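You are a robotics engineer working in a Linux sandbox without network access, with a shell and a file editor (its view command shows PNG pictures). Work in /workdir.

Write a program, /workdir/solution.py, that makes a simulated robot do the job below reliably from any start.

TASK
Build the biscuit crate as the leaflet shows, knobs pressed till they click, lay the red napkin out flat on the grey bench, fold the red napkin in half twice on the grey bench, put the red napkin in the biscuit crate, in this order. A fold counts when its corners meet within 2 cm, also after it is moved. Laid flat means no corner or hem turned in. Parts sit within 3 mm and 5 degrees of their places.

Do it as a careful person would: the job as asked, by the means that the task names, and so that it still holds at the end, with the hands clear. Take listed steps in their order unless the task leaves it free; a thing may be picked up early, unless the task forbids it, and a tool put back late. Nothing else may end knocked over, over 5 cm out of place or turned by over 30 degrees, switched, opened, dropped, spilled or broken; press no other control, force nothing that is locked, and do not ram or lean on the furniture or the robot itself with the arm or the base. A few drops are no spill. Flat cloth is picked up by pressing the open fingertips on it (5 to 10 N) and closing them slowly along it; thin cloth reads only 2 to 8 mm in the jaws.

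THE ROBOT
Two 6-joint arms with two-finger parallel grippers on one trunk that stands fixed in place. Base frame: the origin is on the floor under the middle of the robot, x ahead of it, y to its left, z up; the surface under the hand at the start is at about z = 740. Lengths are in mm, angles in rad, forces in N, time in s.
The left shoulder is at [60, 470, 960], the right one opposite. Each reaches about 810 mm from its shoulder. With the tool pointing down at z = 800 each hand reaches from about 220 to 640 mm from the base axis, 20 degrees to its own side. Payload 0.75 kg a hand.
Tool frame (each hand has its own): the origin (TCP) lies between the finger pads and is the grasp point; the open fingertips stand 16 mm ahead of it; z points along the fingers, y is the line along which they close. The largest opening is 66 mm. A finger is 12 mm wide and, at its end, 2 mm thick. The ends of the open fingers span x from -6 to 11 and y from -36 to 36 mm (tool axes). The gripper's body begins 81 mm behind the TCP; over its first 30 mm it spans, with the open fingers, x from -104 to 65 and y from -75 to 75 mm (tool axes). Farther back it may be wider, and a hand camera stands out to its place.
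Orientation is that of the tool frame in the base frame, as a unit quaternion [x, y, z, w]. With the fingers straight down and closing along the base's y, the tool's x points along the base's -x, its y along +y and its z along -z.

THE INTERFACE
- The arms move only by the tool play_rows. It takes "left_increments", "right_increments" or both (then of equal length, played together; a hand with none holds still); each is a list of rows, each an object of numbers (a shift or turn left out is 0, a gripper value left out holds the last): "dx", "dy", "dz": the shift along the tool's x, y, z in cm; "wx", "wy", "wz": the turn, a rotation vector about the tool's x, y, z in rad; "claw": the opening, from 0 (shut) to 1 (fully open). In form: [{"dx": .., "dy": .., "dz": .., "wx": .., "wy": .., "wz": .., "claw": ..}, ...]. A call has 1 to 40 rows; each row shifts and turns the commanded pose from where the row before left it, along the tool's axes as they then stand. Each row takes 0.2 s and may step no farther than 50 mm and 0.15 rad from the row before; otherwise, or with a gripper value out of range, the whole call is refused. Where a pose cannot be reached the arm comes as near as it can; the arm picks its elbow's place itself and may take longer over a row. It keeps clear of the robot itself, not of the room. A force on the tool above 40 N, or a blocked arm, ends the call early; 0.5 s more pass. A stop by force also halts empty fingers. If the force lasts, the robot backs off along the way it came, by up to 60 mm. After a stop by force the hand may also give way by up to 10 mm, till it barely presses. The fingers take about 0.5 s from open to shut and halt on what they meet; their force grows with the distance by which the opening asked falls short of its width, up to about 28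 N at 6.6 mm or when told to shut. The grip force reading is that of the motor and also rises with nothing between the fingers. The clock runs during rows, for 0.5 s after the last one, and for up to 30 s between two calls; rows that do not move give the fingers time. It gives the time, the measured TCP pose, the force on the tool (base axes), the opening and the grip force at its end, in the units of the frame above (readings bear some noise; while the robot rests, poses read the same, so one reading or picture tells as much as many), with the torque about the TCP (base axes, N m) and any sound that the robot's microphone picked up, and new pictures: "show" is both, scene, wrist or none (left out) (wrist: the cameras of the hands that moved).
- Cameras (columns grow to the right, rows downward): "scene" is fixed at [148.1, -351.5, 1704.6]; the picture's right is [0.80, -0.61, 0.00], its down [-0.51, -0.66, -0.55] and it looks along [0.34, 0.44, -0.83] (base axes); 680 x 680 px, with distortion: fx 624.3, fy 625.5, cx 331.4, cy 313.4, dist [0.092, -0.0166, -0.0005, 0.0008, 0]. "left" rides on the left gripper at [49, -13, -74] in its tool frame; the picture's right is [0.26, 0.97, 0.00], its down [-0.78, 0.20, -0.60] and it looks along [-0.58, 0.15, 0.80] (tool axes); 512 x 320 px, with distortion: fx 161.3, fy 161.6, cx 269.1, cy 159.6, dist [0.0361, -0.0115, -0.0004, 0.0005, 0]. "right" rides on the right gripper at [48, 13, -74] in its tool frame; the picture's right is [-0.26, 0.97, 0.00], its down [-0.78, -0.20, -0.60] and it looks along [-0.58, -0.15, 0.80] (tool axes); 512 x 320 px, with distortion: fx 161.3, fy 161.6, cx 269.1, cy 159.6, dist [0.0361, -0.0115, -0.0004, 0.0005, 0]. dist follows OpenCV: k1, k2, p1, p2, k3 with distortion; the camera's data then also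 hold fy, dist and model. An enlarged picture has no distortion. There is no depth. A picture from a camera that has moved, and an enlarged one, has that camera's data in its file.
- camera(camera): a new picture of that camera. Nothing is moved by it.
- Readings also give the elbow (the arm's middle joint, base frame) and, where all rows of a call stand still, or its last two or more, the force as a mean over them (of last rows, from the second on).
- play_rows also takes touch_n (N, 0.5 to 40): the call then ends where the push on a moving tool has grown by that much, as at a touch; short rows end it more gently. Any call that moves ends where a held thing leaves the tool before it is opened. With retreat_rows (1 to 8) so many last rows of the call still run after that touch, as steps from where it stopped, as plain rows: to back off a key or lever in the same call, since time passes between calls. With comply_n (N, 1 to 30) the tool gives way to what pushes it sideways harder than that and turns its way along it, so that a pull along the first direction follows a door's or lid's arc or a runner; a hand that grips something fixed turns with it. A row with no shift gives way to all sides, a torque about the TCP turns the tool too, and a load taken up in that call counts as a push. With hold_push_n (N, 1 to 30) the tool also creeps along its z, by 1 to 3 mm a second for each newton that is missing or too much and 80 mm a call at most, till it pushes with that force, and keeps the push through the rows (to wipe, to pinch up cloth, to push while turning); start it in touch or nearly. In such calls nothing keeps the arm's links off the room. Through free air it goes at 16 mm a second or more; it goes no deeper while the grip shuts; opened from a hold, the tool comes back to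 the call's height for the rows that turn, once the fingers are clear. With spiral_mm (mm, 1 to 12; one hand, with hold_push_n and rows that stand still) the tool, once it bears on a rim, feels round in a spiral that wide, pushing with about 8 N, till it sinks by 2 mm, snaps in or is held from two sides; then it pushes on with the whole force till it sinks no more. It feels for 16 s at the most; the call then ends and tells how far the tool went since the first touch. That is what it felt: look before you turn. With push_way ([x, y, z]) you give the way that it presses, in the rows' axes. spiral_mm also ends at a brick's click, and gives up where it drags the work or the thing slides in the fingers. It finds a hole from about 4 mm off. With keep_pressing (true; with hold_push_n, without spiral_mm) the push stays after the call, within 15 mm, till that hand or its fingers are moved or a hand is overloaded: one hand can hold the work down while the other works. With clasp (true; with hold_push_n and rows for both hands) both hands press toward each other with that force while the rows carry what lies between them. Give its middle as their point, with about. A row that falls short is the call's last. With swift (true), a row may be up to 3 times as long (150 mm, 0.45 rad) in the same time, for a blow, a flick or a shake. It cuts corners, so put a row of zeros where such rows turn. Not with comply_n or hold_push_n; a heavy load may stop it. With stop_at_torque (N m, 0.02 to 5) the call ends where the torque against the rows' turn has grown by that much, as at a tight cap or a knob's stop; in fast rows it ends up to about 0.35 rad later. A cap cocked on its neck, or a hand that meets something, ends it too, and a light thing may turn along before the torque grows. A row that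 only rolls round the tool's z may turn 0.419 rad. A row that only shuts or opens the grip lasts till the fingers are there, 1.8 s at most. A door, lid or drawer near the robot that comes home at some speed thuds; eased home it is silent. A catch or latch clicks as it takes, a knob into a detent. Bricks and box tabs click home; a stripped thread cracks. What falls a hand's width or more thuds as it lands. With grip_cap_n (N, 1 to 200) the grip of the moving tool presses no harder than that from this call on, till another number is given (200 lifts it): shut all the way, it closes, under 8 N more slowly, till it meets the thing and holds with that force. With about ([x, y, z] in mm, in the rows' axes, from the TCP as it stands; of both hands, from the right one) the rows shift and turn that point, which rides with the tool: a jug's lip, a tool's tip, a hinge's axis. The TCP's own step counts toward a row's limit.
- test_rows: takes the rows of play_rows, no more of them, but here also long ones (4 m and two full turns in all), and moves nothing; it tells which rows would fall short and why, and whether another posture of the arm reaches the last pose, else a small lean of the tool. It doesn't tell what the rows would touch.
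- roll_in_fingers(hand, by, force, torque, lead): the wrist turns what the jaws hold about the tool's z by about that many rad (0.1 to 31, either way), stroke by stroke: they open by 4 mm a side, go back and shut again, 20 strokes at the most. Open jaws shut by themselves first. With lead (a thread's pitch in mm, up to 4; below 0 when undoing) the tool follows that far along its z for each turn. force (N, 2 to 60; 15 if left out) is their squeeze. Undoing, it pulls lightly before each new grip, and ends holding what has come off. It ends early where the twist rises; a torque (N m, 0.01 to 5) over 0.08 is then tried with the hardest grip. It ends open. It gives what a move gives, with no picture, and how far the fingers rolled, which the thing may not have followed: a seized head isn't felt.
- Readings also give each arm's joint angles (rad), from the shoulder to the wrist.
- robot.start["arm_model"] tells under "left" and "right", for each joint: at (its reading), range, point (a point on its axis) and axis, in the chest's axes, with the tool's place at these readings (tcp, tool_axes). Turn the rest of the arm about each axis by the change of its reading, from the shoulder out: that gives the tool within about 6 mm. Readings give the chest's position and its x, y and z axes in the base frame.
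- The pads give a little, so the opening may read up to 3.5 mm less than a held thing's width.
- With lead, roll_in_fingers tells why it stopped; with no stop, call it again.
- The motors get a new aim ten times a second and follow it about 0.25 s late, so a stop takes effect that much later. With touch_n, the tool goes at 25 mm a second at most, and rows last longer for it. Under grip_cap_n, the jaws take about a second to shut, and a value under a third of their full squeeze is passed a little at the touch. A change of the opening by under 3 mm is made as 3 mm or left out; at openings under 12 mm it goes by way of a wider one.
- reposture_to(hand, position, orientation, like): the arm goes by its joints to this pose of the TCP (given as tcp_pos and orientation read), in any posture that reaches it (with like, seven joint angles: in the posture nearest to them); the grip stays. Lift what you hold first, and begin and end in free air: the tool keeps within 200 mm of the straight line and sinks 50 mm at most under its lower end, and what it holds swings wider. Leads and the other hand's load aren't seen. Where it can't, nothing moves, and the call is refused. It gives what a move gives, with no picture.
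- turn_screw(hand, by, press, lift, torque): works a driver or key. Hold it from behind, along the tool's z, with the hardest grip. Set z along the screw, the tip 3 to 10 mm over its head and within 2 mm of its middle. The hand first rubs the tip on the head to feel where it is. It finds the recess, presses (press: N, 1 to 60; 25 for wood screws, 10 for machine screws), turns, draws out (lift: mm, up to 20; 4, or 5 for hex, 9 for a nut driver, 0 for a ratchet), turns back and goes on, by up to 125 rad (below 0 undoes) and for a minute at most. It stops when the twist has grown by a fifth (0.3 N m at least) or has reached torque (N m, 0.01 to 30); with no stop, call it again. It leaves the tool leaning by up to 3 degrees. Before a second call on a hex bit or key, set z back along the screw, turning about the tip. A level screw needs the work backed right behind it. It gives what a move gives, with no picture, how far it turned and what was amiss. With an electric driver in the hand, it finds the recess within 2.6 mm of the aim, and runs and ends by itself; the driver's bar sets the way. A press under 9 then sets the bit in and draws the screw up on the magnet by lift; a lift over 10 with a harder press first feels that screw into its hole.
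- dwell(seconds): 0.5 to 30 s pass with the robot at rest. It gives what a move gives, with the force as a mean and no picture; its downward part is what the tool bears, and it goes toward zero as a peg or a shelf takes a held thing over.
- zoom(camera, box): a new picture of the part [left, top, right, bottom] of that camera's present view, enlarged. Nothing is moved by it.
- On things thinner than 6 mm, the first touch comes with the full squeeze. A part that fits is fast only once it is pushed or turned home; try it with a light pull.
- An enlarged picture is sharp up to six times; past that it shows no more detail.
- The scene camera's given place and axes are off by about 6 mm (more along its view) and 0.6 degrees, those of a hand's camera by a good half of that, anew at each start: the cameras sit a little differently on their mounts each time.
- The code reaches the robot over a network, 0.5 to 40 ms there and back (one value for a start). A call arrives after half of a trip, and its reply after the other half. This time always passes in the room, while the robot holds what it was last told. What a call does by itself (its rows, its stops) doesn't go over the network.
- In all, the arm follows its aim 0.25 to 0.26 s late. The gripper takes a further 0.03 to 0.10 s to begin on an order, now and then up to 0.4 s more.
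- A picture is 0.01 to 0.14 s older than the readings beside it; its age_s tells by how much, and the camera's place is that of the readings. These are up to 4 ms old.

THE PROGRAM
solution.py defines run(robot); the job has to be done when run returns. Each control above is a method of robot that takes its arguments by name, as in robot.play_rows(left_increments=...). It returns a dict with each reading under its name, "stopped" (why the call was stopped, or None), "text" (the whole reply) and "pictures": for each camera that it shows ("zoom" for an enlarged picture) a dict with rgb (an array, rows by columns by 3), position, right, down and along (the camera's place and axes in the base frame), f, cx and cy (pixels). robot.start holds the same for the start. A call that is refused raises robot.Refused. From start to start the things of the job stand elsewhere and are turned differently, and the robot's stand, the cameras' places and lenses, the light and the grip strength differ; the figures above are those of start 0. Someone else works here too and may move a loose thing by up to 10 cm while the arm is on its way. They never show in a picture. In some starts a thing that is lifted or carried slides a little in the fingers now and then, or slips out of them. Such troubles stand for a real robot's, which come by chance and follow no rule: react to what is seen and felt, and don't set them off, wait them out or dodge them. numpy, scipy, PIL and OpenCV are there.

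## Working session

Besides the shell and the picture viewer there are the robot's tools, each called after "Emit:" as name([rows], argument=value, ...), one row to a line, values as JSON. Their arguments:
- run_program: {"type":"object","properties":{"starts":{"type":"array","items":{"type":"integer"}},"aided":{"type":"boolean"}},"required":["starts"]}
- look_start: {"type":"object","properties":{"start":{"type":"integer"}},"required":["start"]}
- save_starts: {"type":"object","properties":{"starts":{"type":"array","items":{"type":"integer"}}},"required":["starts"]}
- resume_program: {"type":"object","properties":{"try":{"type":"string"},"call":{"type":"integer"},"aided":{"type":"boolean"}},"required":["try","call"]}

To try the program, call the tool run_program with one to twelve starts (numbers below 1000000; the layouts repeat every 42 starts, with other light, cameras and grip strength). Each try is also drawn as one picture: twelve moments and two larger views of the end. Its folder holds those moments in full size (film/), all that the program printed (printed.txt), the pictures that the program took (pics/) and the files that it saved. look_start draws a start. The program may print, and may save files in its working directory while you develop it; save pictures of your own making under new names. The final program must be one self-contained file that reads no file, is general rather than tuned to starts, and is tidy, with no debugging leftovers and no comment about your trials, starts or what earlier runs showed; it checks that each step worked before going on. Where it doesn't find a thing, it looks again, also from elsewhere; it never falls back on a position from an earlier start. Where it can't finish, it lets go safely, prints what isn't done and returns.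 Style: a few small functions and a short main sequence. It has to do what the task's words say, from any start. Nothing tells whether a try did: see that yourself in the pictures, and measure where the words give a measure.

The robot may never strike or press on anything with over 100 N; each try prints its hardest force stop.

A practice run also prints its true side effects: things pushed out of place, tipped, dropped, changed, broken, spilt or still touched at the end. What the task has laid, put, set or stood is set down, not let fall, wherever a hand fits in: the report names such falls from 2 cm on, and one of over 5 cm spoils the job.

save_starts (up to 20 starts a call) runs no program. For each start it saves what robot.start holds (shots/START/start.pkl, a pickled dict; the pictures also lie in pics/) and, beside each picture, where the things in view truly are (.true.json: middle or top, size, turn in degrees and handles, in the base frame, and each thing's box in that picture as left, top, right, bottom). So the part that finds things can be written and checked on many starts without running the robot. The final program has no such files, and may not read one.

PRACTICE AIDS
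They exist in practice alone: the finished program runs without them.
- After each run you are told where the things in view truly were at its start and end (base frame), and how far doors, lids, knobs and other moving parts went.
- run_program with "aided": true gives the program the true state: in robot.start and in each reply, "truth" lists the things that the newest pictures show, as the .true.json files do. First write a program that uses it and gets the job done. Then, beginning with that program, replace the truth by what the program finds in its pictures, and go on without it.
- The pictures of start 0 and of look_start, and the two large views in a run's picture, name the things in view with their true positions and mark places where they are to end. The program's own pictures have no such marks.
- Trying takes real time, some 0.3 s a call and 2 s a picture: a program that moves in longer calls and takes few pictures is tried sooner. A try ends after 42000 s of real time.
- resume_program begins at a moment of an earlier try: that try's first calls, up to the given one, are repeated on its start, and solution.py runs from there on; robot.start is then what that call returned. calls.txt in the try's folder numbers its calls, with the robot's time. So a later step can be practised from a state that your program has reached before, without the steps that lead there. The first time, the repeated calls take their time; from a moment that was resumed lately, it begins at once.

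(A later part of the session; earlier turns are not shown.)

```bash
cd /workdir; ls; ls lib exp; wc -l lib/*.py exp/*.py; cat mk.sh
```

```text
exp
exp0.py
lib
lib_v1
lib_v2
lib_v3
lib_v4
load.py
mk.sh
montage.py
pics
runs
shots
show.py
solution.py
start0
t1.py
t10.py
t11.py
t12.py
t13.py
t14.py
t15.py
t16.py
t17.py
t18.py
t19.py
t2.py
t3.py
t4.py
t5.py
t6.py
t7.py
t8.py
t9.py
tmp
exp:
cl.py
cl2.py
e1.py
e10.py
e2.py
e3.py
e4.py
e5.py
e6.py
e7.py
e8.py
e9.py
n1.py
n10.py
n11.py
n12.py
n13.py
n14.py
n2.py
n3.py
n4.py
n5.py
n6.py
n7.py
n8.py
n9.py
prelude.py

lib:
a_geom.py
base0.py
c_eye.py
d_shape.py
dev.py
e_fit.py
f_parts.py
g_arm.py
h_cell.py
i_find.py
j_crate.py
k_knobs.py
l_napkin.py
    80 lib/a_geom.py
    38 lib/base0.py
    83 lib/c_eye.py
    65 lib/d_shape.py
    93 lib/dev.py
   178 lib/e_fit.py
    35 lib/f_parts.py
   234 lib/g_arm.py
    77 lib/h_cell.py
    28 lib/i_find.py
   209 lib/j_crate.py
   298 lib/k_knobs.py
   144 lib/l_napkin.py
   241 exp/cl.py
    89 exp/cl2.py
    22 exp/e1.py
    15 exp/e10.py
    37 exp/e2.py
    30 exp/e3.py
    36 exp/e4.py
    26 exp/e5.py
    44 exp/e6.py
    82 exp/e7.py
    91 exp/e8.py
    18 exp/e9.py
    47 exp/n1.py
    19 exp/n10.py
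    29 exp/n11.py
    13 exp/n12.py
    19 exp/n13.py
    19 exp/n14.py
    20 exp/n2.py
    23 exp/n3.py
    44 exp/n4.py
    17 exp/n5.py
    39 exp/n6.py
    25 exp/n7.py
    46 exp/n8.py
    19 exp/n9.py
    61 exp/prelude.py
  2733 total
#!/bin/bash
# usage: mk.sh exp-file
cd /workdir; cat lib/[a-z]_*.py lib/dev.py "$@" > solution.py; python3 -c "import ast;ast.parse(open('solution.py').read())"
```

```bash
cd /workdir; cat lib/a_geom.py lib/c_eye.py lib/g_arm.py
```

```text
import itertools

import cv2
import numpy as np
from scipy import ndimage
from scipy.linalg import block_diag
from scipy.optimize import least_squares
from scipy.spatial import ConvexHull
from scipy.spatial.transform import Rotation

BENCH = 740.0          # height of the bench top
TIP = 16.0             # the fingertips stand this far ahead of the TCP
OPENING = 66.0
X, Y, Z = np.eye(3)


class Failed(Exception):
    """A step did not work."""


# ---------------------------------------------------------------- geometry

def unit(v):
    v = np.asarray(v, float)
    return v / (np.linalg.norm(v, axis=-1, keepdims=True) + 1e-12)


def rotation(vector):
    return cv2.Rodrigues(np.asarray(vector, float))[0]


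def turn(axis, degrees):
    return rotation(unit(axis) * np.radians(degrees))


def frame(p=(0, 0, 0), R=None):
    T = np.eye(4)
    T[:3, 3] = p
    if R is not None:
        T[:3, :3] = R
    return T


def inv(T):
    return frame(-T[:3, :3].T @ T[:3, 3], T[:3, :3].T)


def apply(T, points):
    return np.asarray(points, float) @ T[:3, :3].T + T[:3, 3]


def shifted(T, by):
    return frame(T[:3, 3] + by, T[:3, :3])


def nudged(T, step):
    """T shifted by step[:3] and turned about its own origin by step[3:], both in base axes."""
    return frame(T[:3, 3] + step[:3], rotation(step[3:]) @ T[:3, :3])


def gap(A, B):
    """The step with which nudged() takes A to B."""
    return np.r_[B[:3, 3] - A[:3, 3], Rotation.from_matrix(B[:3, :3] @ A[:3, :3].T).as_rotvec()]


def heading(v):
    return float(np.degrees(np.arctan2(v[1], v[0])))


def wrap(degrees, period=360.0):
    return (degrees + period / 2) % period - period / 2


def level(degrees):
    return turn(Z, degrees)[:, 0]


def pointing_down(yaw=0.0, lean=0.0, toward=0.0):
    """Tool axes with the fingers down, turned by yaw, then leaning so that they point toward a heading."""
    return turn(np.cross(level(toward), Z), lean) @ turn(Z, yaw) @ np.diag([-1.0, 1.0, -1.0])


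# ---------------------------------------------------------------- cameras

def ramp(values, low, high):
    return np.clip((values - low) / (high - low), 0, 1)


class Picture:
    """A picture and the pose of its camera (eye: x to the right, y down, z along the view)."""

    def __init__(self, data, white=(1.0, 1.0, 1.0)):
        self.rgb, self.white = np.asarray(data["rgb"]), white
        self.f, self.centre = float(data["f"]), np.array([data["cx"], data["cy"]], float)
        axes = np.column_stack([data["right"], data["down"], data["along"]])
        self.eye = frame(data["position"], Rotation.from_matrix(axes).as_matrix())
        self.size = np.array(self.rgb.shape[1::-1])
        self.smooth = cv2.GaussianBlur(self.rgb.astype(np.float32), (0, 0), 0.8)
        logs = np.log(self.smooth / np.float32(white) + 4)
        self.redness, self.warmth = logs[..., 0] - logs[..., 1], logs[..., 0] - logs[..., 2]
        self.known = {}

    def likeness(self, colour):
        """For each pixel, from 0 to 1, how much it looks like a part of this colour."""
        if colour not in self.known:
            red, warm, light = self.redness, self.warmth, self.smooth.max(2)
            self.known[colour] = {
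                "red": lambda: ramp(red, 0.35, 0.6) * ramp(warm - red, 0.35, 0.2),
                "pink": lambda: ramp(red, 0.06, 0.14) * ramp(warm - red, 0.3, 0.2),
                "green": lambda: ramp(-red, 0.12, 0.3),
                "wood": lambda: ramp(warm, 0.12, 0.28) * ramp(red, 0.45, 0.33) * ramp(red, -0.05, 0.0),
                "cream": lambda: ramp(warm, 0.04, 0.12) * ramp(warm, 0.5, 0.32) * ramp(red, 0.17, 0.09) * ramp(red, -0.1, -0.04),
                "brown": lambda: ramp(red, 0.17, 0.28) * ramp(red, 0.75, 0.6) * ramp(warm - red, 0.03, 0.1),
                "robot": lambda: ramp(light, 70, 45) * ramp(np.abs(warm) + np.abs(red), 0.3, 0.15),
            }[colour]().astype(np.float32)
        return self.known[colour]

    def project(self, points, eye):
        local = apply(inv(eye), points)
        return self.centre + self.f * local[..., :2] / np.maximum(local[..., 2:], 1.0)

    def rays(self, pixels, eye):
        flat = (np.asarray(pixels, float) - self.centre) / self.f
        return unit(np.concatenate([flat, np.ones_like(flat[..., :1])], -1)) @ eye[:3, :3].T

    def on_level(self, pixels, eye, height):
        """Where the rays through the pixels meet a level plane."""
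        rays = self.rays(pixels, eye)
        return eye[:3, 3] + rays * ((height - eye[2, 3]) / np.minimum(rays[..., 2:], -1e-3))

    def bench_colour(self):
        """The colour cast, taken from the grey bench."""
        grid = np.mgrid[:self.size[0]:4, :self.size[1]:4].reshape(2, -1).T
        spots, at = self.on_level(grid, self.eye, BENCH), (grid[:, 1], grid[:, 0])
        grey = (np.abs(self.redness[at]) < 0.15) & (np.abs(self.warmth[at] - 0.05) < 0.25) & (self.smooth[at].min(1) > 75)
        on_bench = grey & np.all(np.abs(spots[:, :2] - [620, 50]) < [330, 520], axis=1)
        colours = self.smooth[at][on_bench if on_bench.sum() > 100 else grey]
        return np.median(colours / colours[:, 1:2], axis=0)


class Camera:
    """One of the three cameras; it takes enlarged pictures, which have no distortion."""

    def __init__(self, robot, name):
        data = robot.start["pictures"][name]
        self.robot, self.name, self.dist = robot, name, data.get("dist", [0, 0])
        self.first = Picture(data)
        self.white = self.first.bench_colour()

    def shoot(self, box=None):
        box = (0, 0, *self.first.size) if box is None else box
        return Picture(self.robot.zoom(camera=self.name, box=[int(v) for v in box])["pictures"]["zoom"], self.white)

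    def box_round(self, points, eye, margin=0.15):
        """The box in the camera's view, of the view's own shape, that holds the points."""
        local, size = apply(inv(eye), points), self.first.size
        flat = local[:, :2] / np.maximum(local[:, 2:], 1.0)
        r2 = np.minimum((flat ** 2).sum(1, keepdims=True), 4)
        pixels = self.first.centre + self.first.f * flat * (1 + self.dist[0] * r2 + self.dist[1] * r2 ** 2)
        pixels = np.clip(pixels, 0, size)
        half = np.clip((np.ptp(pixels, axis=0) / size).max() * (1 + 2 * margin), 1 / 6.5, 1) * size / 2
        middle = np.clip((pixels.min(0) + pixels.max(0)) / 2, half, size - half)
        return np.r_[middle - half, middle + half].round()


# ---------------------------------------------------------------- arms

UPPER, FOREARM, HAND, ELBOW_OFFSET = 305.85, 300.0, 199.8, 0.196
FLANGE = np.array([[0.0, 0, 1], [0, 1, 0], [-1, 0, 0]])
LIMITS = np.array([[-2.9, 2.9], [-1.7, 1.19], [0.5, 2.9], [-2.9, 2.9], [-1.65, 2.05], [-2.9, 2.9]])
EASY = np.array([0, 0, 0, 0, 1.0, 0])
STIFFNESS = np.array([200, 200, 200, 60, 60, 60]) * 1e3      # N mm / rad
HAND_BOXES = (((-26, 26), (-79, 79), (-98, -70)), ((20, 69), (-35, 35), (-95, -64)),      # the hand's body in tool axes, with a margin
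              ((-122, -22), (-28, 28), (-140, -88)), ((-45, 45), (-45, 45), (-250, -98)))
HAND_CORNERS = np.vstack([block(*box) for box in HAND_BOXES])


def links(q):
    """Elbow, wrist and tool pose at the joint angles q, from the shoulder."""
    waist = rotation(q[0] * Z)
    fore = waist @ rotation((q[1] + q[2] - np.pi / 2) * Y) @ rotation(q[3] * X)
    R = fore @ rotation(q[4] * Y) @ rotation(q[5] * X) @ FLANGE
    elbow = UPPER * waist @ [np.sin(q[1] + ELBOW_OFFSET), 0, np.cos(q[1] + ELBOW_OFFSET)]
    wrist = elbow + FOREARM * fore[:, 0]
    return elbow, wrist, frame(wrist + HAND * R[:, 2], R)


def angles(T, near):
    """Joint angles for a tool pose (from the shoulder), the wrist's as near as can be to `near`."""
    w = T[:3, 3] - HAND * T[:3, 2]
    span = np.linalg.norm(w)
    bend = np.arccos(np.clip((span ** 2 - UPPER ** 2 - FOREARM ** 2) / (2 * UPPER * FOREARM), -1, 1))
    q = [np.arctan2(w[1], w[0]),
         np.arccos(w[2] / span) - np.arctan2(FOREARM * np.sin(bend), UPPER + FOREARM * np.cos(bend)) - ELBOW_OFFSET,
         bend + ELBOW_OFFSET]
    rest = (rotation(q[0] * Z) @ rotation((q[1] + q[2] - np.pi / 2) * Y)).T @ T[:3, :3] @ FLANGE.T
    a, b, c = np.arctan2(rest[1, 0], -rest[2, 0]), np.arccos(np.clip(rest[0, 0], -1, 1)), np.arctan2(rest[0, 1], rest[0, 2])
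    wrists = [near[3:] + wrap(np.array(v) - near[3:], 2 * np.pi) for v in ((a, b, c), (a + np.pi, -b, c + np.pi))]
    return np.r_[q, min(wrists, key=lambda v: np.abs(v - near[3:]) @ [1, 1, 0.3])]


def lags(q):
    """How far friction and weight hold each joint back while its reading rises, and while it falls."""
    lifting = 0.65 + 0.004 * np.hypot(*links(q)[1][:2])
    return np.radians([[-0.12, 0.25, 0.0, -0.15, -0.25, -0.15], [0.12, lifting, 0.7, 0.15, 0.25, 0.15]])


def line(start, *stops, step=25.0):
    """Poses along straight lines from the start through the stops."""
    path = [start]
    for T in stops:
        A, d = path[-1], gap(path[-1], T)
        n = int(np.ceil(max(np.linalg.norm(d[:3]) / step, np.linalg.norm(d[3:]) / min(0.1, step / 150), 0.5)))
        path += [nudged(A, d * (i + 1) / n) for i in range(n)]
    return path[1:]


class Arm:
    """One arm. pose is where the tool truly is, goal where it was last sent, aim what the motors were told for that."""

    def __init__(self, robot, side):
        self.robot, self.side, self.camera = robot, side, Camera(robot, side)
        self.signs = np.array([-1, 1, 1, -1, 1, -1]) if side == "left" else np.ones(6)
        self.shoulder = np.add(robot.start["chest position"], robot.start["arm_model"][side]["point"][1])
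        self.errors = np.zeros(15)       # of the joints' zeros, of the shoulder's place, and of the camera's mount
        self.sightings, self.clicks = [], 0
        self.read(robot.start)
        self.goal, self.q, self.aim, self.way = self.pose, self.joints, self.told(self.joints), np.ones(6)
        self.at, self.trim = self.joints, np.zeros(6)
        self.wall = 618.0                # the room's left wall lies beyond this
        self.mount = inv(self.aim) @ self.camera.first.eye

    def read(self, reply):
        get = lambda name: np.array(reply[f"{self.side}_{name}"], float)
        told = frame(get("tcp_pos") - self.shoulder, Rotation.from_quat(get("orientation")).as_matrix())
        self.joints = angles(told, np.delete(get("joint angles"), 2) * self.signs)
        self.width, self.force = float(get("width")), get("wrist_force")
        self.stopped = reply["stopped"]
        self.clicks += any(line.startswith("heard") and ("snap" in line or "click" in line) for line in reply["text"].splitlines())
        self.torque = get("torque")

    @property
    def pose(self):
        return self.forward(self.joints, self.errors)

    def told(self, q):
        return shifted(links(q)[2], self.shoulder)

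    def forward(self, q, errors):
        return shifted(links(q + errors[:6])[2], self.shoulder + errors[6:9])

    def posture(self, T, near=EASY):
        """The joint readings at which the tool truly is at T; None where it is out of reach."""
        q = angles(shifted(T, -self.shoulder - self.errors[6:9]), near) - self.errors[:6]
        clear = (HAND_CORNERS @ T[1, :3]).max() + T[1, 3] < self.wall
        return q if clear and np.all(q > LIMITS[:, 0]) and np.all(q < LIMITS[:, 1]) else None

    def postures(self, path, q):
        """The joint readings along a path that begins next to q; None where the arm cannot follow it."""
        found = [q]
        for T in path:
            found.append(self.posture(T, found[-1]))
            if found[-1] is None or np.abs(found[-1] - found[-2]).max() > 0.6:
                return None
        return found[1:]

    # the camera on the hand

    def joints_of(self, picture):
        return angles(shifted(picture.eye @ inv(self.mount), -self.shoulder), self.joints)

    def eye(self, q, errors=None):
        errors = self.errors if errors is None else errors
        return self.forward(q, errors) @ nudged(self.mount, errors[9:])

    def learn(self, q, eye):
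        """Takes in where the camera was found to be at these joint readings, and works out the arm's errors anew."""
        noise = eye.doubt + np.diag(np.repeat([0.3, 0.001], 3)) ** 2
        self.sightings.append((q, eye.T, np.linalg.cholesky(np.linalg.inv(noise)).T))
        usual = np.r_[np.radians([1, 0.7, 0.7, 3, 3, 3]), 5, 5, 3, 4, 4, 4, np.radians([0.35] * 3)]
        misses = lambda x: np.concatenate([x] + [w @ gap(self.eye(q, x * usual), T) for q, T, w in self.sightings])
        self.errors = least_squares(misses, self.errors / usual, loss="soft_l1", f_scale=3).x * usual

    # moving

    def aim_for(self, q, lead=True):
        """What to tell the motors for these readings."""
        if lead:
            moves = np.abs(q - self.at) > 0.0015
            self.way, self.at = np.where(moves, np.sign(q - self.at), self.way), np.where(moves, q, self.at)
        self.q = q
        return self.told(q - np.where(self.way > 0, *lags(q)) + self.trim)

    def aims(self, path, lead):
        postures = self.postures(path, self.q)
        if postures is None:
            raise Failed(f"the {self.side} arm cannot reach {path[-1][:3, 3].round()}")
        return [self.aim] + [self.aim_for(q, lead) for q in postures]

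    def took(self, reply, path, aims, exact):
        """Notes a reply. After a stop, or a push that the robot made by itself, the aim is about where the tool is."""
        self.read(reply)
        self.goal, self.aim = path[-1], aims[-1]
        if self.stopped or not exact:
            self.goal, self.q, self.aim, self.trim = self.pose, self.joints, self.told(self.joints - lags(self.joints).mean(0)), np.zeros(6)
        self.at = np.where(np.abs(self.joints - self.at) > 0.009, self.joints, self.at)

    def play(self, path, width=None, lead=True, **options):
        return play({self: path}, width, lead, **options)

    def move(self, *stops, step=25.0, rest=0, **options):
        path = line(self.goal, *stops, step=step)
        return self.play(path + path[-1:] * rest, **options)

    def grip(self, width, rows=3, **options):
        self.play([self.goal] * rows, width, **options)

    def settle(self):
        """Reads the arm anew, and from now on allows for what its joints have fallen short by."""
        self.read(self.robot.dwell(seconds=0.5))
        self.trim += 0.5 * np.clip(self.q - self.joints, -0.008, 0.008)

    def relax(self, rows=2):
        """Stops pushing on whatever the tool touches."""
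        self.play(line(self.goal, self.pose, step=6) + [self.pose] * rows, lead=False)

    def leaning(self, force):
        """The aim at which the tool, which rests on something, pushes on it with this force."""
        slopes = np.array([gap(links(self.q)[2], links(self.q + 1e-4 * d)[2])[:3] / 1e-4 for d in np.eye(6)])
        self.trim = slopes @ force / STIFFNESS
        return self.aim_for(self.q, False)

    def lean_on(self, force):
        aims = [self.aim] + line(self.aim, self.leaning(force), step=2.5)
        return send({self: [self.goal]}, {self: aims + aims[-1:]})

    def rise(self, height, **options):
        self.move(shifted(self.goal, max(height - self.goal[2, 3], 0) * Z), **options)

    def off_wall(self, T, q):
        """A pose next to T with room for the hand to turn, and its posture; None if T has that room."""
        short = max(T[1, 3], (T[:3, 3] - HAND * T[:3, 2])[1]) + 135 - self.wall
        postures = self.postures(line(T, shifted(T, -short * Y)), q) if short > 0 else None
        return postures and (shifted(T, -short * Y), postures[-1])

    def swing(self, T, q=None):
        """Goes to T by the joints, through free air."""
        q = self.posture(T) if q is None else q
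        if q is None:
            raise Failed(f"the {self.side} arm cannot reach {T[:3, 3].round()}")
        leaving, coming = self.off_wall(self.goal, self.q), self.off_wall(T, q)
        if leaving:
            self.move(leaving[0])
        self.reposture(*(coming or (T, q)))
        if coming:
            self.move(T)

    def reposture(self, T, q, splits=2):
        """One move by the joints, or several where the robot finds no way at once."""
        self.trim = np.zeros(6)
        aim = self.aim_for(q)
        try:
            self.took(self.robot.reposture_to(
                hand=self.side, position=aim[:3, 3].tolist(), orientation=Rotation.from_matrix(aim[:3, :3]).as_quat().tolist(),
                like=np.insert(q * self.signs, 2, 0).tolist()), [T], [aim], True)
        except self.robot.Refused:
            log('   REFUSED swing', self.side, self.joints, q)
            if not splits:
                raise Failed(f"the {self.side} arm finds no way to {T[:3, 3].round()}")
            self.at, middle = self.joints, (self.joints + q) / 2 - [0, 0.12, 0, 0, 0, 0]
            self.reposture(self.forward(middle, self.errors), middle, splits - 1)
            self.reposture(T, q, splits - 1)


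def play(paths, width=None, lead=True, **options):
    """Plays a path for one arm, or equally long ones for both. True if it ran to its end."""
    return send(paths, {arm: arm.aims(path, lead) for arm, path in paths.items()}, width, **options)


def send(paths, aims, width=None, **options):
    count = len(next(iter(aims.values()))) - 1
    rows = {arm: [] for arm in paths}
    for i, opening in enumerate(np.broadcast_to(width, count)):
        steps = {arm: gap(poses[i], poses[i + 1]) for arm, poses in aims.items()}
        parts = int(max(max(np.linalg.norm(d[:3]) / 48, np.linalg.norm(d[3:]) / 0.145) for d in steps.values())) + 1
        for (arm, d), k in itertools.product(steps.items(), range(parts)):
            axes = nudged(aims[arm][i], d * k / parts)[:3, :3]
            row = dict(zip(("dx", "dy", "dz", "wx", "wy", "wz"), (np.r_[d[:3] @ axes / 10, d[3:] @ axes] / parts).tolist()))
            rows[arm].append(row if opening is None else dict(row, claw=float(opening) / OPENING))
    first = next(iter(paths))
    for i in range(0, len(rows[first]), 40):
        reply = first.robot.play_rows(**{arm.side + "_increments": rows[arm][i:i + 40] for arm in paths}, **options)
        if reply["stopped"]:
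            break
    for arm, path in paths.items():
        arm.took(reply, path, aims[arm], "hold_push_n" not in options)
    return not reply["stopped"]
```

```bash
cd /workdir; cat lib/h_cell.py lib/l_napkin.py lib/dev.py
```

```text
# ---------------------------------------------------------------- looking

CLOSE = (3, 1.5, 0.8, 0.6)               # how far (mm) the rounds of a fit look for an edge
NEAR = (8, 5) + CLOSE
FAR = (30, 20, 12) + NEAR


class Cell:
    """The robot, and what is known of the things on the bench."""

    def __init__(self, robot):
        self.robot = robot
        self.arms = self.left, self.right = Arm(robot, "left"), Arm(robot, "right")
        self.scene = Camera(robot, "scene")
        self.scene_eye = self.scene.first.eye
        self.things, self.base, self.rack = [], None, None
        self.watcher = self.right        # the arm whose camera is on the crate
        self.built = {}                  # the parts on the base, each with its place in the base's frame

    def place_crate(self, T):
        self.base.T = T
        for part, place in self.built.items():
            part.T = T @ place

    def views(self, regions, arms=(), scene=True, trust=1.0):
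        """Enlarged pictures of each region (a set of points), each with a Guess of its camera."""
        views = []
        if scene:
            eye = Guess(self.scene_eye, None, 0.3 * trust, 0.02 * trust)
            views += [(self.scene.shoot(self.scene.box_round(points, eye.T)), eye) for points in regions]
        for arm in arms:
            pictures = [arm.camera.shoot(arm.camera.box_round(points, arm.eye(arm.joints))) for points in regions]
            eye = Guess(arm.eye(arm.joints_of(pictures[len(pictures) // 2])), None, trust, 0.15 * trust)
            views += [(picture, eye) for picture in pictures]
        return views

    def fit(self, views, things, reaches=NEAR):
        fit(views, things, [t for t in self.things if t not in things], reaches)


def aimed(arm, target, distance, bearing, elevation, roll=0.0, off=25.0):
    """The tool pose from which the hand's camera sees the target clear of the fingers."""
    sight = -(np.cos(np.radians(elevation)) * level(bearing) + np.sin(np.radians(elevation)) * Z)
    right = unit(np.cross(Z, sight))
    axes = np.column_stack([right, np.cross(sight, right), sight]) @ turn(Z, roll) @ turn(X, -off)
    return frame(target - distance * sight, axes) @ inv(arm.mount)


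def park(*arms):
    for arm in arms:
        arm.swing(frame([250, 470 if arm.side == "left" else -450, 1020], pointing_down()))


def calibrate(cell, arm, base):
    """Finds the errors of an arm's readings by looking at the crate's base from several sides."""
    side = 1 if arm.side == "left" else -1
    for distance, turned, elevation, roll in ((300, 0, 55, 0), (260, 35, 65, 50), (300, -30, 45, -40), (240, 20, 80, -50),
                                              (360, 30, 40, 10), (260, -15, 60, 60), (330, 0, 70, 0)):
        target = base.T[:3, 3] + 30 * Z
        T = aimed(arm, target, distance, heading(arm.shoulder - target) + side * turned, elevation, side * roll)
        if arm.posture(T) is None:
            continue
        arm.swing(T)
        arm.grip(OPENING, 1)
        base.expect(base.T)
        picture = arm.camera.shoot()
        eye = Guess(arm.eye(arm.joints_of(picture)), None, 10, 4)
        cell.fit([(picture, eye)], [base], (30,) + FAR)
        pictures = [arm.camera.shoot(arm.camera.box_round(apply(base.T, block(xs, ys, [0, 80])), eye.T, 0))
                    for xs in ((-140, -40), (40, 140)) for ys in ((-140, -40), (40, 140))]
        cell.fit([(picture, eye) for picture in pictures], [base], CLOSE)
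        log('cal', arm.side, base.matched, base.seen, gap(eye.prior, eye.T)[:3], np.degrees(gap(eye.prior, eye.T)[3:]))
        if base.share > 0.45:
            arm.learn(arm.joints_of(pictures[2]), eye)
    log('errors', np.degrees(arm.errors[:6]), arm.errors[6:12])


# ---------------------------------------------------------------- seeing the napkin

SIDE, CHECK, STRIPE = 327.0, 38.5, 12.0  # the napkin's side, and the pitch and width of its pale stripes
DOT = 1.5                                # mm to a pixel of the map
MAP = np.stack(np.meshgrid(np.arange(150, 820, DOT), np.arange(-700, 420, DOT), [BENCH + 1]), -1)[:, :, 0]


def weave(u, v):
    """The dye at a point, measured from the napkin's white corner: 0 is white or off the napkin, 1 is red."""
    inside = (np.minimum(u, v) > 0) & (np.maximum(u, v) < SIDE)
    return np.float32(inside * (0.5 * (u % CHECK > STRIPE) + 0.5 * (v % CHECK > STRIPE)))


def disc(radius):
    return cv2.getStructuringElement(cv2.MORPH_ELLIPSE, (2 * int(radius / DOT) + 1,) * 2)


def sample(chart, points):
    """The values of a map at a sheet of points."""
    return cv2.remap(np.float32(chart), np.float32((points[..., :2] - MAP[0, 0, :2]) / DOT), None, cv2.INTER_LINEAR)


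def patch(T, half):
    """A square sheet of points round the origin of T, one for each pixel."""
    span = np.arange(-int(half / DOT), int(half / DOT) + 1) * DOT
    return apply(T, np.stack(np.meshgrid(span, span, [0]), -1)[:, :, 0])


def unlike(dye, free, pattern, weights):
    """For each place of a pattern on a map, how much they differ where the view is free, and how much of the view is free."""
    over = lambda chart, kernel: cv2.filter2D(np.float32(chart), -1, np.float32(kernel), borderType=cv2.BORDER_CONSTANT)
    seen = np.maximum(over(free, weights), 1e-3)
    squares = over(free * dye ** 2, weights) - 2 * over(free * dye, weights * pattern) + over(free, weights * pattern ** 2)
    return np.sqrt(np.maximum(squares, 0) / seen), seen / weights.sum()


class Look:
    """The bench as it would look from straight above: its dye, where the view is free, and where the napkin is."""

    def __init__(self, cell, picture, eye):
        at = np.float32(picture.project(MAP, eye) - 0.5)
        flat = lambda image: cv2.remap(np.float32(image), at, None, cv2.INTER_LINEAR)
        hidden = (paint(cell.things, lambda p: picture.project(p, eye), eye, tuple(picture.size)) >= 0) | (picture.likeness("robot") > 0.5)
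        self.free = flat(~ndimage.binary_dilation(ndimage.binary_opening(hidden, iterations=2), iterations=3)) > 0.99
        self.dye = flat(picture.likeness("pink") + picture.likeness("red")) * self.free / 2
        cloth = (self.dye > 0.25) & (cv2.dilate(np.uint8(self.dye > 0.75), disc(14)) > 0)
        labels = ndimage.label(cv2.morphologyEx(np.uint8(cloth), cv2.MORPH_CLOSE, disc(9)))[0]
        self.mask = ndimage.binary_fill_holes(labels == 1 + np.argmax(np.bincount(labels.ravel(), minlength=2)[1:]))
        self.points = MAP[self.mask]
        self.area = len(self.points) * DOT ** 2
        self.picture, self.eye = picture, eye

    def outline(self):
        pixels = max(cv2.findContours(np.uint8(self.mask), cv2.RETR_EXTERNAL, cv2.CHAIN_APPROX_NONE)[0], key=len)[:, 0]
        return ndimage.gaussian_filter1d(MAP[pixels[:, 1], pixels[:, 0]], 2, axis=0, mode="wrap")

    def corners(self):
        """The napkin's own corners that lie open on the bench, the clearest first: how unlike the pattern each is,
        its pose (x and y along its hems), and its number in the round of four."""
        window = ndimage.find_objects(cv2.dilate(np.uint8(self.mask), disc(45)))[0]
        trials = []
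        for number, angle in itertools.product(range(4), range(0, 360, 4)):
            local = patch(frame(R=turn(Z, -angle)), 58)
            depth = local[..., :2].min(-1)
            weights = (depth > -13) * ramp(np.linalg.norm(local, axis=-1), 58, 30)
            uv = (local - [SIDE / 2, SIDE / 2, 0]) @ turn(Z, 90 * number).T + SIDE / 2
            pattern = cv2.GaussianBlur(weave(uv[..., 0], uv[..., 1]), (0, 0), 1.2)
            differs, seen = unlike(self.dye[window], self.free[window], pattern, weights)
            trials.append(np.where(seen > 0.85, differs, 1))
        least, which = np.min(trials, axis=0), np.argmin(trials, axis=0)
        best = (least < 0.26) & (least == ndimage.minimum_filter(least, int(60 / DOT)))
        found = [(float(d), frame(p, turn(Z, 4 * (k % 90))), k // 90) for d, p, k in zip(least[best], MAP[window][best], which[best])]
        return sorted(found, key=lambda corner: corner[0])

    def squares(self):
        """The middles of the whole red squares."""
        _, _, stats, middles = cv2.connectedComponentsWithStats(np.uint8(self.mask & (self.dye > 0.75)), connectivity=4)
        share = stats[:, 4] * (DOT / (CHECK - STRIPE)) ** 2
        return MAP[0, 0, :2] + DOT * middles[(share > 0.55) & (share < 1.45)]

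    def shift_from(self, earlier, point, free=True):
        """How far what an earlier look showed round a point lies from there in this one; None if it is not near."""
        round_it = frame(point)
        pattern, weights = (sample(chart, patch(round_it, 54)) for chart in (earlier.dye, earlier.free))
        dye, free = (sample(chart, patch(round_it, 54 + 18)) for chart in (self.dye, self.free & free))
        differs, seen = (chart[36:-36, 36:-36] for chart in unlike(dye, free, pattern, weights * disc(54)))
        differs = cv2.resize(np.where(seen > 0.25, differs, 1), None, fx=3, fy=3, interpolation=cv2.INTER_CUBIC)
        least, _, at, _ = cv2.minMaxLoc(differs)
        log('   shift', least, (np.array(at) - 37) * DOT / 3, 'seen', float(seen[12, 12]))
        return np.r_[(np.array(at) - 37) * DOT / 3, 0] if least < 0.24 else None


class Sheet:
    """The grid of red squares on the napkin's top layer. at() gives the place of a point that is measured in checks,
    from the square nearest the robot on the right: the first number runs ahead, the second to the left."""

    def __init__(self, look):
        places = look.squares()
        steps = (places[:, None] - places).reshape(-1, 2) @ [1, 1j]
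        steps = steps[np.abs(np.abs(steps) - CHECK) < 5]
        if len(steps) < 20:
            raise Failed("the napkin does not lie open")
        self.angle = np.degrees(np.angle((steps ** 4).sum())) / 4
        checks = places @ turn(Z, self.angle)[:2, :2] / CHECK
        numbers = np.round(checks - np.angle(np.exp(2j * np.pi * checks).sum(0)) / (2 * np.pi))
        self.places, self.numbers = places, numbers - numbers.min(0)
        self.ripple = np.abs(checks - numbers - np.median(checks - numbers, axis=0)).max() * CHECK

    def at(self, points):
        """Each point goes with the squares near it."""
        points, axes = np.asarray(points, float), CHECK * turn(Z, self.angle)[:2, :2].T
        weights = np.exp(-np.linalg.norm(points[..., None, :] - self.numbers, axis=-1) * 2.5)
        places = points @ axes + weights @ (self.places - self.numbers @ axes) / weights.sum(-1, keepdims=True)
        return np.concatenate([places, np.full_like(places[..., :1], BENCH + 1)], -1)


def flat_corners(look):
    """The napkin's corners if it lies flat, else None: near right, far right, far left, near left."""
    if len(look.squares()) != 64:
        log('   squares', len(look.squares()))
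        return None
    sheet, first = Sheet(look), (CHECK + STRIPE) / 2
    uv = np.stack(np.meshgrid(*[np.arange(-9, SIDE + 9, DOT)] * 2, indexing="ij"), -1)
    pattern = cv2.GaussianBlur(weave(uv[..., 0], uv[..., 1]), (0, 0), 1.2)

    def misfit(flips):
        points = sheet.at(np.where(flips, 7 - (uv - first) / CHECK, (uv - first) / CHECK))
        return ndimage.uniform_filter(np.abs(sample(look.dye, points) - pattern), int(27 / DOT)), points
    differs, points = min(map(misfit, itertools.product((0, 1), repeat=2)), key=lambda pair: pair[0].mean())
    log('   flat: ripple', float(sheet.ripple), 'differs', float(differs.mean()), float(differs.max()), 'at', points.reshape(-1, 3)[differs.argmax()])
    if sheet.ripple > 9 or differs.max() > 0.27:
        return None
    corners = points[[6, 6, -6, -6], [6, -6, 6, -6]]
    return corners[[np.argmax(corners @ level(sheet.angle + a)) for a in (-135, -45, 45, 135)]]


def look_with(cell, arm, middle, half):
    """A look at a square of the bench with a hand's camera, or with the scene camera."""
    picture, eye = cell.views([np.r_[middle[:2], BENCH] + block([-half, half], [-half, half], [0])], [arm] if arm else [], not arm)[0]
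    look = Look(cell, picture, eye.T)
    draw_look(look, middle, half)
    return look


import time, pickle, os
np.set_printoptions(precision=1, suppress=True, linewidth=200)
LOG = open('log.txt', 'w')
CLOCK = [0.0, 0]
def log(*a):
    print('%4.0f #%d' % tuple(CLOCK), *['%.2f' % x if isinstance(x, float) else x for x in a], file=LOG); LOG.flush()
class Spy:
    def __init__(s, robot): s.r = robot; s.start = robot.start; s.Refused = robot.Refused
    def __getattr__(s, n):
        f = getattr(s.r, n)
        def g(**k):
            CLOCK[1] += 1
            r = f(**k)
            if 'clock' in r: CLOCK[0] = r['clock']
            if r.get('stopped'): log('   STOP', n, r['stopped'][:150])
            for l in r.get('text', '').split('\n'):
                if 'sound' in l or 'hear' in l: log('   SOUND', l[:150])
            return r
        return g
def rep(a, tag=''):
    g = gap(a.goal, a.pose)
    log(tag, a.side[0], 'p', a.pose[:3, 3], 'err', g[:3], np.degrees(g[3:]), 'F', a.force, 'w', a.width)
def truths(robot, cam='scene'):
    return robot.camera(camera=cam).get('truth', [])
def truth(robot, name, cam='scene'):
    return [t for t in truths(robot, cam) if t['name'] == name]
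def true_frame(t,z=740,dyaw=90):
    return frame([*t['centre'][:2],z],turn(Z,t['yaw']+dyaw))
def deg(g): return np.r_[g[:3], np.degrees(g[3:])]
def draw(name, views, things, others=()):
    ims=[]
    for pic, eye in views:
        im = pic.rgb.copy()
        for t in things:
            pts,px,n,free=visible_edges(t,list(things)+[o for o in others if o not in things],pic,eye.T,False)
            for p,f in zip(px,free):
                x,y=p.astype(int); im[y:y+2,x:x+2]=(0,255,255) if f else (0,0,255)
        k=400/im.shape[0]
        ims.append(cv2.resize(im,None,fx=k,fy=k,interpolation=cv2.INTER_AREA if k<1 else cv2.INTER_CUBIC))
    cv2.imwrite('v%04d_%s.jpg' % (CLOCK[1], name), np.hstack(ims)[..., ::-1])
def checkpoint(cell, name):
    import copy
    r = cell.robot
    for o in (cell, cell.scene, *cell.arms, *[a.camera for a in cell.arms]): o.robot = None
    shapes = {id(globals()[n]): n for n in ('BASE', 'RAIL', 'RED', 'CREAM', 'GREEN', 'KNOB', 'RACK')}
    state = dict(call=CLOCK[1], scene_eye=cell.scene_eye, things=[(t.T, shapes[id(t.shape)], cell.built.get(t)) for t in cell.things],
                 arms=[{k: v for k, v in a.__dict__.items() if k not in ('camera', 'robot', 'holding')} for a in cell.arms], start=r.start)
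    for o in (cell, cell.scene, *cell.arms, *[a.camera for a in cell.arms]): o.robot = r
    pickle.dump(state, open(name + '.pkl', 'wb')); log('CHECKPOINT', name)
def restore(robot, path, call=None):
    state = pickle.load(open(path, 'rb')); now = robot.start
    robot.start = state['start']; CLOCK[1] = call or state['call']
    cell = Cell(robot); cell.scene_eye = state['scene_eye']
    for a, d in zip(cell.arms, state['arms']): a.__dict__.update(d)
    if call:
        now = robot.dwell(seconds=0.5)
        for a in cell.arms:
            a.read(now); a.goal, a.q, a.aim, a.at, a.trim = a.pose, a.joints, a.told(a.joints), a.joints, np.zeros(6)
    for T, n, place in state['things']:
        t = Guess(T, globals()[n]); cell.things.append(t)
        if place is not None: cell.built[t] = place
        if n == 'BASE': cell.base = t
        if n == 'RACK': cell.rack = t
    return cell
def draw_look(look, middle, half, name='look', marks=()):
    h = half * 1.15; n = 330 if half > 120 else 200
    xs = middle[0] + np.linspace(h, -h, n); ys = middle[1] + np.linspace(h, -h, n)
    P = np.stack(np.broadcast_arrays(xs[:, None], ys[None, :], 741.), -1)
    im = cv2.remap(look.picture.rgb, (look.picture.project(P, look.eye) - 0.5).astype(np.float32), None, cv2.INTER_LINEAR)
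    px = lambda p: (int((middle[1] + h - p[1]) * (n - 1) / (2 * h)), int((middle[0] + h - p[0]) * (n - 1) / (2 * h)))
    for T in marks:
        if np.ndim(T) == 1: cv2.circle(im, px(T), 3, (0, 0, 255), 1)
        else:
            for d in (X, Y): cv2.line(im, px(T[:3, 3]), px(apply(T, 30 * d)), (0, 0, 255), 1)
    cv2.imwrite('v%04d_%s.jpg' % (CLOCK[1], name), im[..., ::-1])
    p = look.picture
    if not marks: pickle.dump(dict(rgb=p.rgb, f=p.f, centre=p.centre, eye=look.eye, white=p.white, middle=middle, half=half), open('v%04d_%s.pkl' % (CLOCK[1], name), 'wb'))
def snap(arm, at, tag, half=55):
    pic = arm.camera.shoot(arm.camera.box_round(np.asarray(at) + block([-half, half], [-half, half], [0, 25]), arm.eye(arm.joints), 0))
    cv2.imwrite('p%04d_%s.jpg' % (CLOCK[1], tag), pic.rgb[..., ::-1])
def gaps(robot, tag):
    t = nap(robot, tag)
    if t:
        C = np.array(t['own_corners'])
        log('      gaps', [round(float(np.linalg.norm(C[i] - C[j]))) for i, j in ((0, 1), (0, 2), (0, 3), (1, 2), (1, 3), (2, 3))])
def nap(robot, tag='', box=None):
    r = robot.camera(camera='scene')
    cv2.imwrite('v%04d_s_%s.jpg' % (CLOCK[1], tag), np.asarray(r['pictures']['scene']['rgb'])[..., ::-1])
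    for t in r.get('truth', []):
        if 'napkin' in t['name']:
            log('   NAP', tag, np.array(t['own_corners']).astype(int).tolist(), t['lies_open'], t['top_z']); return t
```

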